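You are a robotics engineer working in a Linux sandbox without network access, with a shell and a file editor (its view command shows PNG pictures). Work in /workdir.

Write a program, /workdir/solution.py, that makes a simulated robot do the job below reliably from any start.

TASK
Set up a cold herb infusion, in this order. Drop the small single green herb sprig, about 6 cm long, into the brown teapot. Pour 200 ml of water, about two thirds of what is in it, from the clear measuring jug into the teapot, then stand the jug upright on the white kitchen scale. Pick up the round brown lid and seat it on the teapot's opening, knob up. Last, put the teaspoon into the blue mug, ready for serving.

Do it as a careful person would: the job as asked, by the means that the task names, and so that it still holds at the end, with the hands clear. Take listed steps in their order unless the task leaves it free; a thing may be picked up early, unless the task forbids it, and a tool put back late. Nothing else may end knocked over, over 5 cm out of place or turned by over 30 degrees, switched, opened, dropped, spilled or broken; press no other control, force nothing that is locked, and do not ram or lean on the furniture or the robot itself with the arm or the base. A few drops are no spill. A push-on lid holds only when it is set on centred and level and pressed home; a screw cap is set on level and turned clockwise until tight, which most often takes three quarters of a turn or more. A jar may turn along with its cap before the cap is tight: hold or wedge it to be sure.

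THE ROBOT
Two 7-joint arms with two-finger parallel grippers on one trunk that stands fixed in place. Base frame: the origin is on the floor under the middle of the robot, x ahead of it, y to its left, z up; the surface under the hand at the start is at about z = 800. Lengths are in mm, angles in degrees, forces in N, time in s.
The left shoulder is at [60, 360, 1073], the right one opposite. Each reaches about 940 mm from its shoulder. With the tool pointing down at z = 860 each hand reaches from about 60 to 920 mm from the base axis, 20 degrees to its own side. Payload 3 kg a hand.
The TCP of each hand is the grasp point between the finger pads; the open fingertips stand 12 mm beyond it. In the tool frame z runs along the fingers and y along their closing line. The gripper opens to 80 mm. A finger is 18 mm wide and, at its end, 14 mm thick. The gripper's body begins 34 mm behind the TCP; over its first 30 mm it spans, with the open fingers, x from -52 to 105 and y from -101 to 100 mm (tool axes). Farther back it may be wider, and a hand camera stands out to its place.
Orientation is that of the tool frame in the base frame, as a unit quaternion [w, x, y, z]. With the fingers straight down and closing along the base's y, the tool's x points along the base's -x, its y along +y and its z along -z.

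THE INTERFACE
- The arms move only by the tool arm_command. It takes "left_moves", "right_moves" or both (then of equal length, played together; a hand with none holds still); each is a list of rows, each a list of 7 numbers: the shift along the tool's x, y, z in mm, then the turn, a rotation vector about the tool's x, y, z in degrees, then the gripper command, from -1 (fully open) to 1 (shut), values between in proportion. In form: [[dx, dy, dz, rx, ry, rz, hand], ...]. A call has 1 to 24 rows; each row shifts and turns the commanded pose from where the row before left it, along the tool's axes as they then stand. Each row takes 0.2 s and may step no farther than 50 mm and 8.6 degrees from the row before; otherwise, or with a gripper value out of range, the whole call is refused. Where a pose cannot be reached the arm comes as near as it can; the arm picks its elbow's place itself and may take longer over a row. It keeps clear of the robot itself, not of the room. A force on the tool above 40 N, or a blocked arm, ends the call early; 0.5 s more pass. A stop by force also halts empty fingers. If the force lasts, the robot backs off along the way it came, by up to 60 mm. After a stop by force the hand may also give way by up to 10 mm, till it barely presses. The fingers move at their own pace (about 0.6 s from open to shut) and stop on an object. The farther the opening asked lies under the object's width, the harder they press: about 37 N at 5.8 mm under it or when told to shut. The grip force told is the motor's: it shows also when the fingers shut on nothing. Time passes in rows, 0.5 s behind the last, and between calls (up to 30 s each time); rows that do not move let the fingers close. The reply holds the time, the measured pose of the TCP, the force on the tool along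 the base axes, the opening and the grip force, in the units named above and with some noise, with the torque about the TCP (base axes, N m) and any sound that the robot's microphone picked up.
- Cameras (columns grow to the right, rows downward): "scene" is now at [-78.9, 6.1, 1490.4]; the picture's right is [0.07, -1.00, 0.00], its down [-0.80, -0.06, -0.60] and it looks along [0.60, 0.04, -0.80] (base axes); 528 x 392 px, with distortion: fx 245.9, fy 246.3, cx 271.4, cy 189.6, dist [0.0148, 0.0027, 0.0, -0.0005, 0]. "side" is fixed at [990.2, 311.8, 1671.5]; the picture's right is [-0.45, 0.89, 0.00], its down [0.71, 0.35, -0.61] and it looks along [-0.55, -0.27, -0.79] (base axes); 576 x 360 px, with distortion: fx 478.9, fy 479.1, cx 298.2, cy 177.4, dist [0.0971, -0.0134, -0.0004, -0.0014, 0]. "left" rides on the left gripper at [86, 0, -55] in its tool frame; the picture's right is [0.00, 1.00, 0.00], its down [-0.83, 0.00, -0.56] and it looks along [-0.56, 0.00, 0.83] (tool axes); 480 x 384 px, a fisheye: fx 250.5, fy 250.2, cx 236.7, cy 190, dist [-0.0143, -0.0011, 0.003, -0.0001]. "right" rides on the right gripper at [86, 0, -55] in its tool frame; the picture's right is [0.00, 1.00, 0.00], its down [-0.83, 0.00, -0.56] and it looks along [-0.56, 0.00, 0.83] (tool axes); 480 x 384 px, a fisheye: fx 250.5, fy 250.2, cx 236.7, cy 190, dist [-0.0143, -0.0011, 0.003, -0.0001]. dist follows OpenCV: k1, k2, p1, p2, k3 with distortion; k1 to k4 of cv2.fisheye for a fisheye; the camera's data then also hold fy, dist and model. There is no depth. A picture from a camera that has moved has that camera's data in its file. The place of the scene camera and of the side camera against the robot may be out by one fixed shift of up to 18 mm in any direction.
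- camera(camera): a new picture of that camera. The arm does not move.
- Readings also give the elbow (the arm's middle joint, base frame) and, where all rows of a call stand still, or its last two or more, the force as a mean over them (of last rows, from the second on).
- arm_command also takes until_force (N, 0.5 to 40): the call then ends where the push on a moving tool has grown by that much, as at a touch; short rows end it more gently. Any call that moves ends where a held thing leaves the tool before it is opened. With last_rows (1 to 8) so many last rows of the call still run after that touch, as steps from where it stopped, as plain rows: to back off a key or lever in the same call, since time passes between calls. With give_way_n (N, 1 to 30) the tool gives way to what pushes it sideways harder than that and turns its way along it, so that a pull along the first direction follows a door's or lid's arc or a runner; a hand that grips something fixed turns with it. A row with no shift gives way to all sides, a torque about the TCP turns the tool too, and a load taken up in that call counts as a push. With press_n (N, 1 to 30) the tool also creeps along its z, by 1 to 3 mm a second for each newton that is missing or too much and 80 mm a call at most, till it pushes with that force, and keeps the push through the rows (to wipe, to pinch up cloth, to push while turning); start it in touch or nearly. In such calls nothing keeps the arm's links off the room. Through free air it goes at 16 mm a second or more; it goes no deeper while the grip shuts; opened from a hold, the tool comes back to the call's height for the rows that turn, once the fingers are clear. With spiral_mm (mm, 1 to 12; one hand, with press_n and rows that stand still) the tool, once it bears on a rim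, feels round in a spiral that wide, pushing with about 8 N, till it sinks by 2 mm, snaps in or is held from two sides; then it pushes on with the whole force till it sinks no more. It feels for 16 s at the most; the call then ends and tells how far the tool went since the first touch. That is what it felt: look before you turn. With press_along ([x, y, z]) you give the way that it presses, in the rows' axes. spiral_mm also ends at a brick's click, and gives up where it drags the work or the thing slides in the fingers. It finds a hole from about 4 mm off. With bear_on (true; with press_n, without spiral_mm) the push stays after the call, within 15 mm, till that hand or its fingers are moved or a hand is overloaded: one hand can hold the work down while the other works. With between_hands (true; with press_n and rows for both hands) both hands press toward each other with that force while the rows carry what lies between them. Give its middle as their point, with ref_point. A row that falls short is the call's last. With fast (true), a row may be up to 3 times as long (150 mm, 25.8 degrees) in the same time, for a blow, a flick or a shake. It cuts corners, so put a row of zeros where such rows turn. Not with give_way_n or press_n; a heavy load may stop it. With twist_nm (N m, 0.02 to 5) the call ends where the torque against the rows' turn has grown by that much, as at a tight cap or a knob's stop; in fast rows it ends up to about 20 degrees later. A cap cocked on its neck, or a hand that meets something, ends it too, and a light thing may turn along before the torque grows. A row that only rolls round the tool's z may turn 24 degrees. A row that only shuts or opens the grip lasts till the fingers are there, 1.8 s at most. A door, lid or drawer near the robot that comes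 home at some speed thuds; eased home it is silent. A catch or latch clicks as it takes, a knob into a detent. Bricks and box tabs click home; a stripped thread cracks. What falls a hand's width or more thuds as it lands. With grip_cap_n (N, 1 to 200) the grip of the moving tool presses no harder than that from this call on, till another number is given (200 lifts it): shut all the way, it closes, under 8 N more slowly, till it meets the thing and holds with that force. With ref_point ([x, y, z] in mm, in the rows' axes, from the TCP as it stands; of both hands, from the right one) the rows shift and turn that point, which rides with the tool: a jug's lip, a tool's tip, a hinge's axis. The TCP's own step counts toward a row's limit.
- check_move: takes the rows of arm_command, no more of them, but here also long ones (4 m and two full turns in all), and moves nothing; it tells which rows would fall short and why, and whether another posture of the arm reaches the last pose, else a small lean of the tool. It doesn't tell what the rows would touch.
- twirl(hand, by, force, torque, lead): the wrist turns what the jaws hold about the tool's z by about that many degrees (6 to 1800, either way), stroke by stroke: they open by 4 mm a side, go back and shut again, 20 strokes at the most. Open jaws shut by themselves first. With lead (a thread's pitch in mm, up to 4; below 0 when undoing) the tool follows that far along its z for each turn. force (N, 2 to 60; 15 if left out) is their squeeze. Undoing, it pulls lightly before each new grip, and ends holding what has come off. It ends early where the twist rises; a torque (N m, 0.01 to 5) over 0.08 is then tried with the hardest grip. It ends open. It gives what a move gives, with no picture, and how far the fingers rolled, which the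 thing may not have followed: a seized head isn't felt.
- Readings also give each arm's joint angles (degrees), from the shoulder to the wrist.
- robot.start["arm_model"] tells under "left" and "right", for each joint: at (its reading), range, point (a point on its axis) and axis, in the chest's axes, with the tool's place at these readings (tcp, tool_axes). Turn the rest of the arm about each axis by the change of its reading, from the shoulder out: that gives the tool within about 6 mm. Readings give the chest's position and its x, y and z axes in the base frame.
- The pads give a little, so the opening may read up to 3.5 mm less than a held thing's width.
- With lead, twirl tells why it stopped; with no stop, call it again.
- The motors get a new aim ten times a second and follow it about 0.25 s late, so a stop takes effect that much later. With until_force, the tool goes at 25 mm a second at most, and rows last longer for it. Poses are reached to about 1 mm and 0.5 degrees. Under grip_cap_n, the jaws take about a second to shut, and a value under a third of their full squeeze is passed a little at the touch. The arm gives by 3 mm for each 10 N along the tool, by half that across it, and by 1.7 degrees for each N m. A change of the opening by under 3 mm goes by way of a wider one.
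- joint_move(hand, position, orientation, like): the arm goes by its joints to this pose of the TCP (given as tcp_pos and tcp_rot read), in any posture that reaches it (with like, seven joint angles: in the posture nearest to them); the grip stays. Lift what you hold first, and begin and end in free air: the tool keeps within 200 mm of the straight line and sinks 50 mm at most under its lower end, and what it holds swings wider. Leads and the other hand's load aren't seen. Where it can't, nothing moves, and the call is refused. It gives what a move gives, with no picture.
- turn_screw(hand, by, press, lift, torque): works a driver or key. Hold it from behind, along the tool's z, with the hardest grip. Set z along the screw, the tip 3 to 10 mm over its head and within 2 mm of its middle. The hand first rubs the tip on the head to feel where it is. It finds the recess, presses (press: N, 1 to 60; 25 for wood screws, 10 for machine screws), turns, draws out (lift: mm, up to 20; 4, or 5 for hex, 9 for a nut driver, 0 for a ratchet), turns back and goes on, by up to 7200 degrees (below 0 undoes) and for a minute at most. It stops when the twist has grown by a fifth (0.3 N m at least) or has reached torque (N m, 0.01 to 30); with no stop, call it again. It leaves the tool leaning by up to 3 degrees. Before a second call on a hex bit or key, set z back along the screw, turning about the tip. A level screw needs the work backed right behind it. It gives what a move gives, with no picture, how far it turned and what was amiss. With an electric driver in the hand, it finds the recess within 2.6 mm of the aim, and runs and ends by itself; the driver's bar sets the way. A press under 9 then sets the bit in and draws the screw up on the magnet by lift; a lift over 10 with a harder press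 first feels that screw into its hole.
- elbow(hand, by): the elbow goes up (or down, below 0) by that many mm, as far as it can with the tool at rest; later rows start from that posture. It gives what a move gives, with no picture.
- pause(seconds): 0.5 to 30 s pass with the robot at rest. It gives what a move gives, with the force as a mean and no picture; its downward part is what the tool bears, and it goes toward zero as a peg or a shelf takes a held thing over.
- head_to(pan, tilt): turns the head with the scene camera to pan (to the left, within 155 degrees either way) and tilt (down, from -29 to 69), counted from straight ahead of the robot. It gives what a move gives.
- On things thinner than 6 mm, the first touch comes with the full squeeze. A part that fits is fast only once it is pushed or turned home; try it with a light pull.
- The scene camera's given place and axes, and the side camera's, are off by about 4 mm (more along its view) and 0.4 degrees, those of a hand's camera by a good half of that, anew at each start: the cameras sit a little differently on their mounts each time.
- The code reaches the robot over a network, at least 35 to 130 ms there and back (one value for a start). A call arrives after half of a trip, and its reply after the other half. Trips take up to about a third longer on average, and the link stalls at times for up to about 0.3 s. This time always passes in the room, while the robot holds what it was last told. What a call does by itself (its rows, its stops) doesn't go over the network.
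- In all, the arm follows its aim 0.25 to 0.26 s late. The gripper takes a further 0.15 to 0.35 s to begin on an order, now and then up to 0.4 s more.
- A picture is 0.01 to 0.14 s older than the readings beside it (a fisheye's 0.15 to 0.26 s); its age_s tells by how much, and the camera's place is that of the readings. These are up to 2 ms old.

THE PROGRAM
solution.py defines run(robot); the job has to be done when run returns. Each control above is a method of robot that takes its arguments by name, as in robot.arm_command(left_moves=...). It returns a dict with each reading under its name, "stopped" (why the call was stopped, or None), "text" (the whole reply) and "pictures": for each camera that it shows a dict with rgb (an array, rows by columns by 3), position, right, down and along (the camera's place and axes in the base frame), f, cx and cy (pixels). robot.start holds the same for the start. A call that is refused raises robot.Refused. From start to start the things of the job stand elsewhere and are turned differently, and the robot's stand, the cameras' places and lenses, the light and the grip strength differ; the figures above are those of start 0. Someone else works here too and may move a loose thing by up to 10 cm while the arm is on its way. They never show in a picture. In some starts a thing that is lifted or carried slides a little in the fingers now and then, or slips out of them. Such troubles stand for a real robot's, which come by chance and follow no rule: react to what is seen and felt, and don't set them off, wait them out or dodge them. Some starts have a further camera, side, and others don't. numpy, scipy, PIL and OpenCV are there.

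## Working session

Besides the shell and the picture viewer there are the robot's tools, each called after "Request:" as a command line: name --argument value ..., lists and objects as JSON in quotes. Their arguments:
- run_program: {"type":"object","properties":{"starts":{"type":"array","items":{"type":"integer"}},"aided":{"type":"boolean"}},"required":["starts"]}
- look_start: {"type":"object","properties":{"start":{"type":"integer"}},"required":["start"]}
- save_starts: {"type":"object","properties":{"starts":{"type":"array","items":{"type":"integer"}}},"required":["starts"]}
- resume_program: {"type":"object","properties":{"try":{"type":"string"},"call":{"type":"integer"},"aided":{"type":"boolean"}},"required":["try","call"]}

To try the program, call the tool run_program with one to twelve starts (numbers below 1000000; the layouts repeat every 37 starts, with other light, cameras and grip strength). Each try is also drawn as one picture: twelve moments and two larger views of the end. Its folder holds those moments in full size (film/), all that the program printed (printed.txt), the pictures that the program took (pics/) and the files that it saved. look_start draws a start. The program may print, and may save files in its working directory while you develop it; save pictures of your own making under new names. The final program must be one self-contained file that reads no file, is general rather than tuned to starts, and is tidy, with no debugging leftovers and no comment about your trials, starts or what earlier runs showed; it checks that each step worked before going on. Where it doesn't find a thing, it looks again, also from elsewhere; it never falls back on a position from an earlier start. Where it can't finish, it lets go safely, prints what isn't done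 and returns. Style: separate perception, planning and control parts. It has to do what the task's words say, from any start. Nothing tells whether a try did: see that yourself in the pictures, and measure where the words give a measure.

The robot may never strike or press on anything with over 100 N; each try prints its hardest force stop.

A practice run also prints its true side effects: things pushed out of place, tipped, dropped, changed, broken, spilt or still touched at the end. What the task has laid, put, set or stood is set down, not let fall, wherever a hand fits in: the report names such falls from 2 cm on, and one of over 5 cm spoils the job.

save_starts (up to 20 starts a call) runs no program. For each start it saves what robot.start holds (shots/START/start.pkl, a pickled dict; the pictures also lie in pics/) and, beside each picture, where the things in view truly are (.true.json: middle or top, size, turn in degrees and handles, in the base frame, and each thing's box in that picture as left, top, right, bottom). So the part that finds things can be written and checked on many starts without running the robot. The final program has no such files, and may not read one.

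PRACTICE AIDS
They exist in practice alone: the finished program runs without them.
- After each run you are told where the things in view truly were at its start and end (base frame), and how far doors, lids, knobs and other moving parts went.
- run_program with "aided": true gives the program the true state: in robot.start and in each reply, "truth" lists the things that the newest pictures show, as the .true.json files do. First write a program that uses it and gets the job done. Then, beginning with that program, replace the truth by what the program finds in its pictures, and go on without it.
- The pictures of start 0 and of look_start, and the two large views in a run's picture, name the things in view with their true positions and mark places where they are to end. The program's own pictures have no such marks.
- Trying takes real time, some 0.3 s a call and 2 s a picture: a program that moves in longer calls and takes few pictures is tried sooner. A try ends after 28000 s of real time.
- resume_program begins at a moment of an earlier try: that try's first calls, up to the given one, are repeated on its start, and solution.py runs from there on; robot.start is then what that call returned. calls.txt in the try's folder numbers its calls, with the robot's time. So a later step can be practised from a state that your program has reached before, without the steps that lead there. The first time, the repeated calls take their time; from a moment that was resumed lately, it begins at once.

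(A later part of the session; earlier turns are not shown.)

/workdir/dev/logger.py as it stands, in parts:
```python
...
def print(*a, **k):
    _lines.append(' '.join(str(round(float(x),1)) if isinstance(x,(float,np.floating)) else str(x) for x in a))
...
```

View /workdir/dev/v2.png

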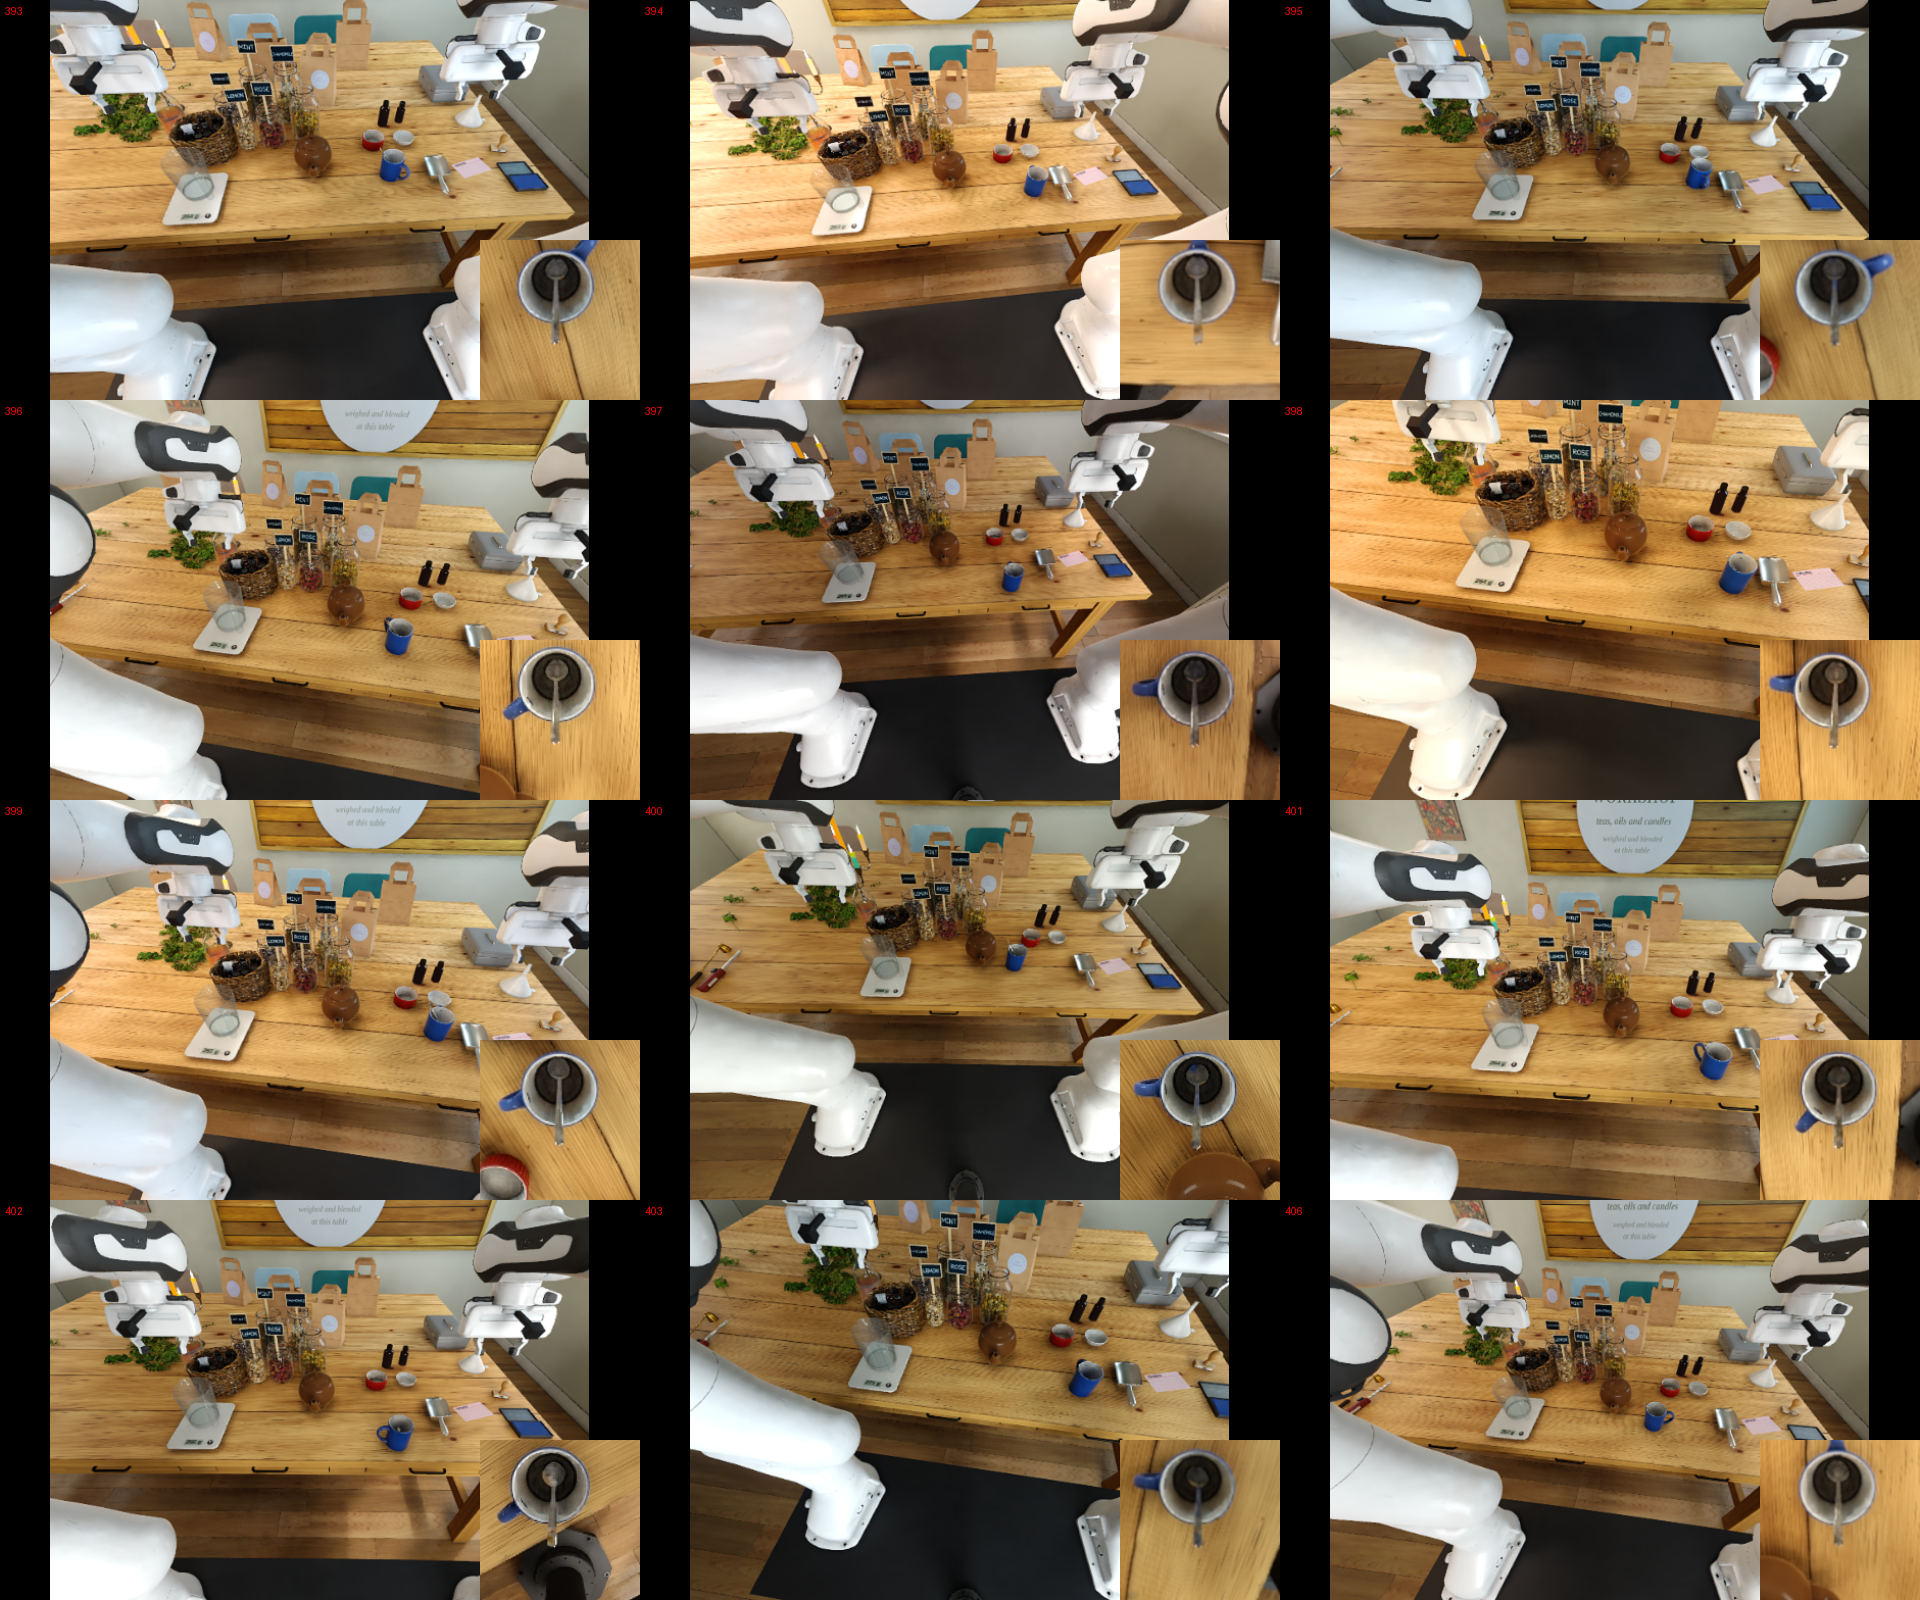

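View /workdir/dev/v.png

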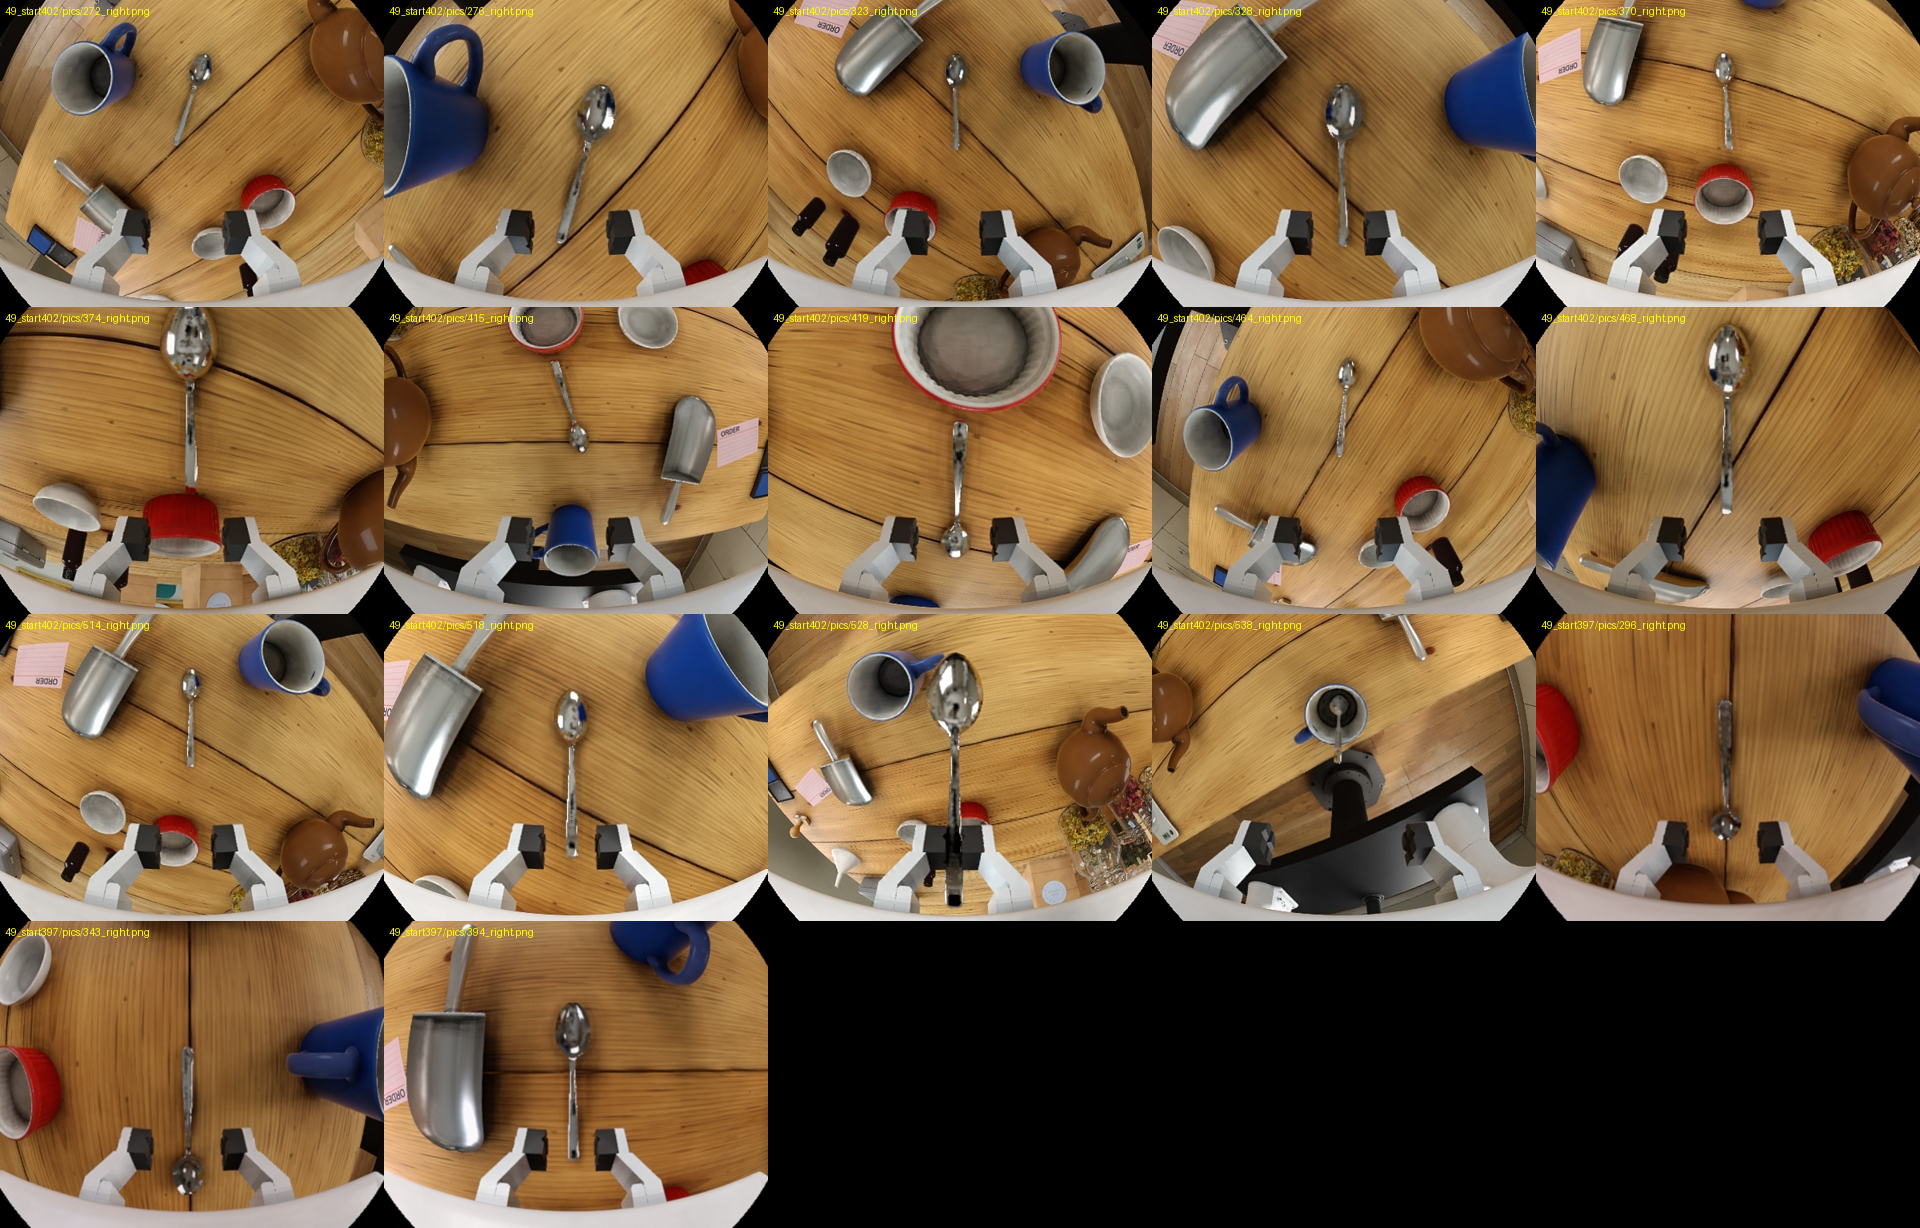

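```bash
cd /workdir; cmp solution.py dev/final_v11.py && cmp solution.py runs/049_start402/solution.py && echo "same as tested"; python3 -m py_compile solution.py && echo compiles; echo "-- file/truth/debug use:"; grep -n -i -E "open\(|pickle|truth|\.json|imread|imwrite|np\.(load|save)|import (os|sys|time)|TODO|debug|trial|start [0-9]|earlier run" solution.py; echo "-- prints:"; grep -n "print(" solution.py; echo "-- long lines:"; awk 'length>120' solution.py; python3 - <<'E'
import ast,re
s=open('/workdir/solution.py').read(); t=ast.parse(s)
names=[n.name for n in ast.walk(t) if isinstance(n,(ast.FunctionDef,ast.ClassDef))]+[x.id for n in t.body if isinstance(n,ast.Assign) for g in n.targets for x in ast.walk(g) if isinstance(x,ast.Name)]
print('-- unused:',[n for n in names if len(re.findall(r'\b'+n+r'\b',s))<2])
E
echo "-- setbacks in last run:"; grep -H -E "Setback|Stopping|While" runs/049_*/printed.txt
```

```text
same as tested
compiles
-- file/truth/debug use:
-- prints:
1742:                    print(f"While putting a thing back: {why}.")
1963:            print("The jug was felt to stand on the scale, but the display cannot be read.")
1965:        print(f"The scale shows {weight} g: about {200 + FINAL_WEIGHT - weight} ml have left the jug.")
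2050:            print(f"Setback: {why}.")
2075:        print("All four steps are done.")
2077:        print(f"Stopping: {why}. Not done: " + "; ".join(step[0] for step in steps) + ".")
-- long lines:
-- unused: []
-- setbacks in last run:
runs/049_start395/printed.txt:Setback: the fingers missed the lid: they shut to 0.1 mm.
runs/049_start397/printed.txt:Setback: the spoon is no longer in the hand.
runs/049_start400/printed.txt:Setback: the lid is no longer in the hand.
runs/049_start402/printed.txt:Setback: the spoon is no longer in the hand.
runs/049_start402/printed.txt:Setback: the spoon is no longer in the hand.
runs/049_start402/printed.txt:Setback: the spoon is no longer in the hand.
runs/049_start403/printed.txt:Setback: the fingers missed the lid: they shut to 0.0 mm.
```

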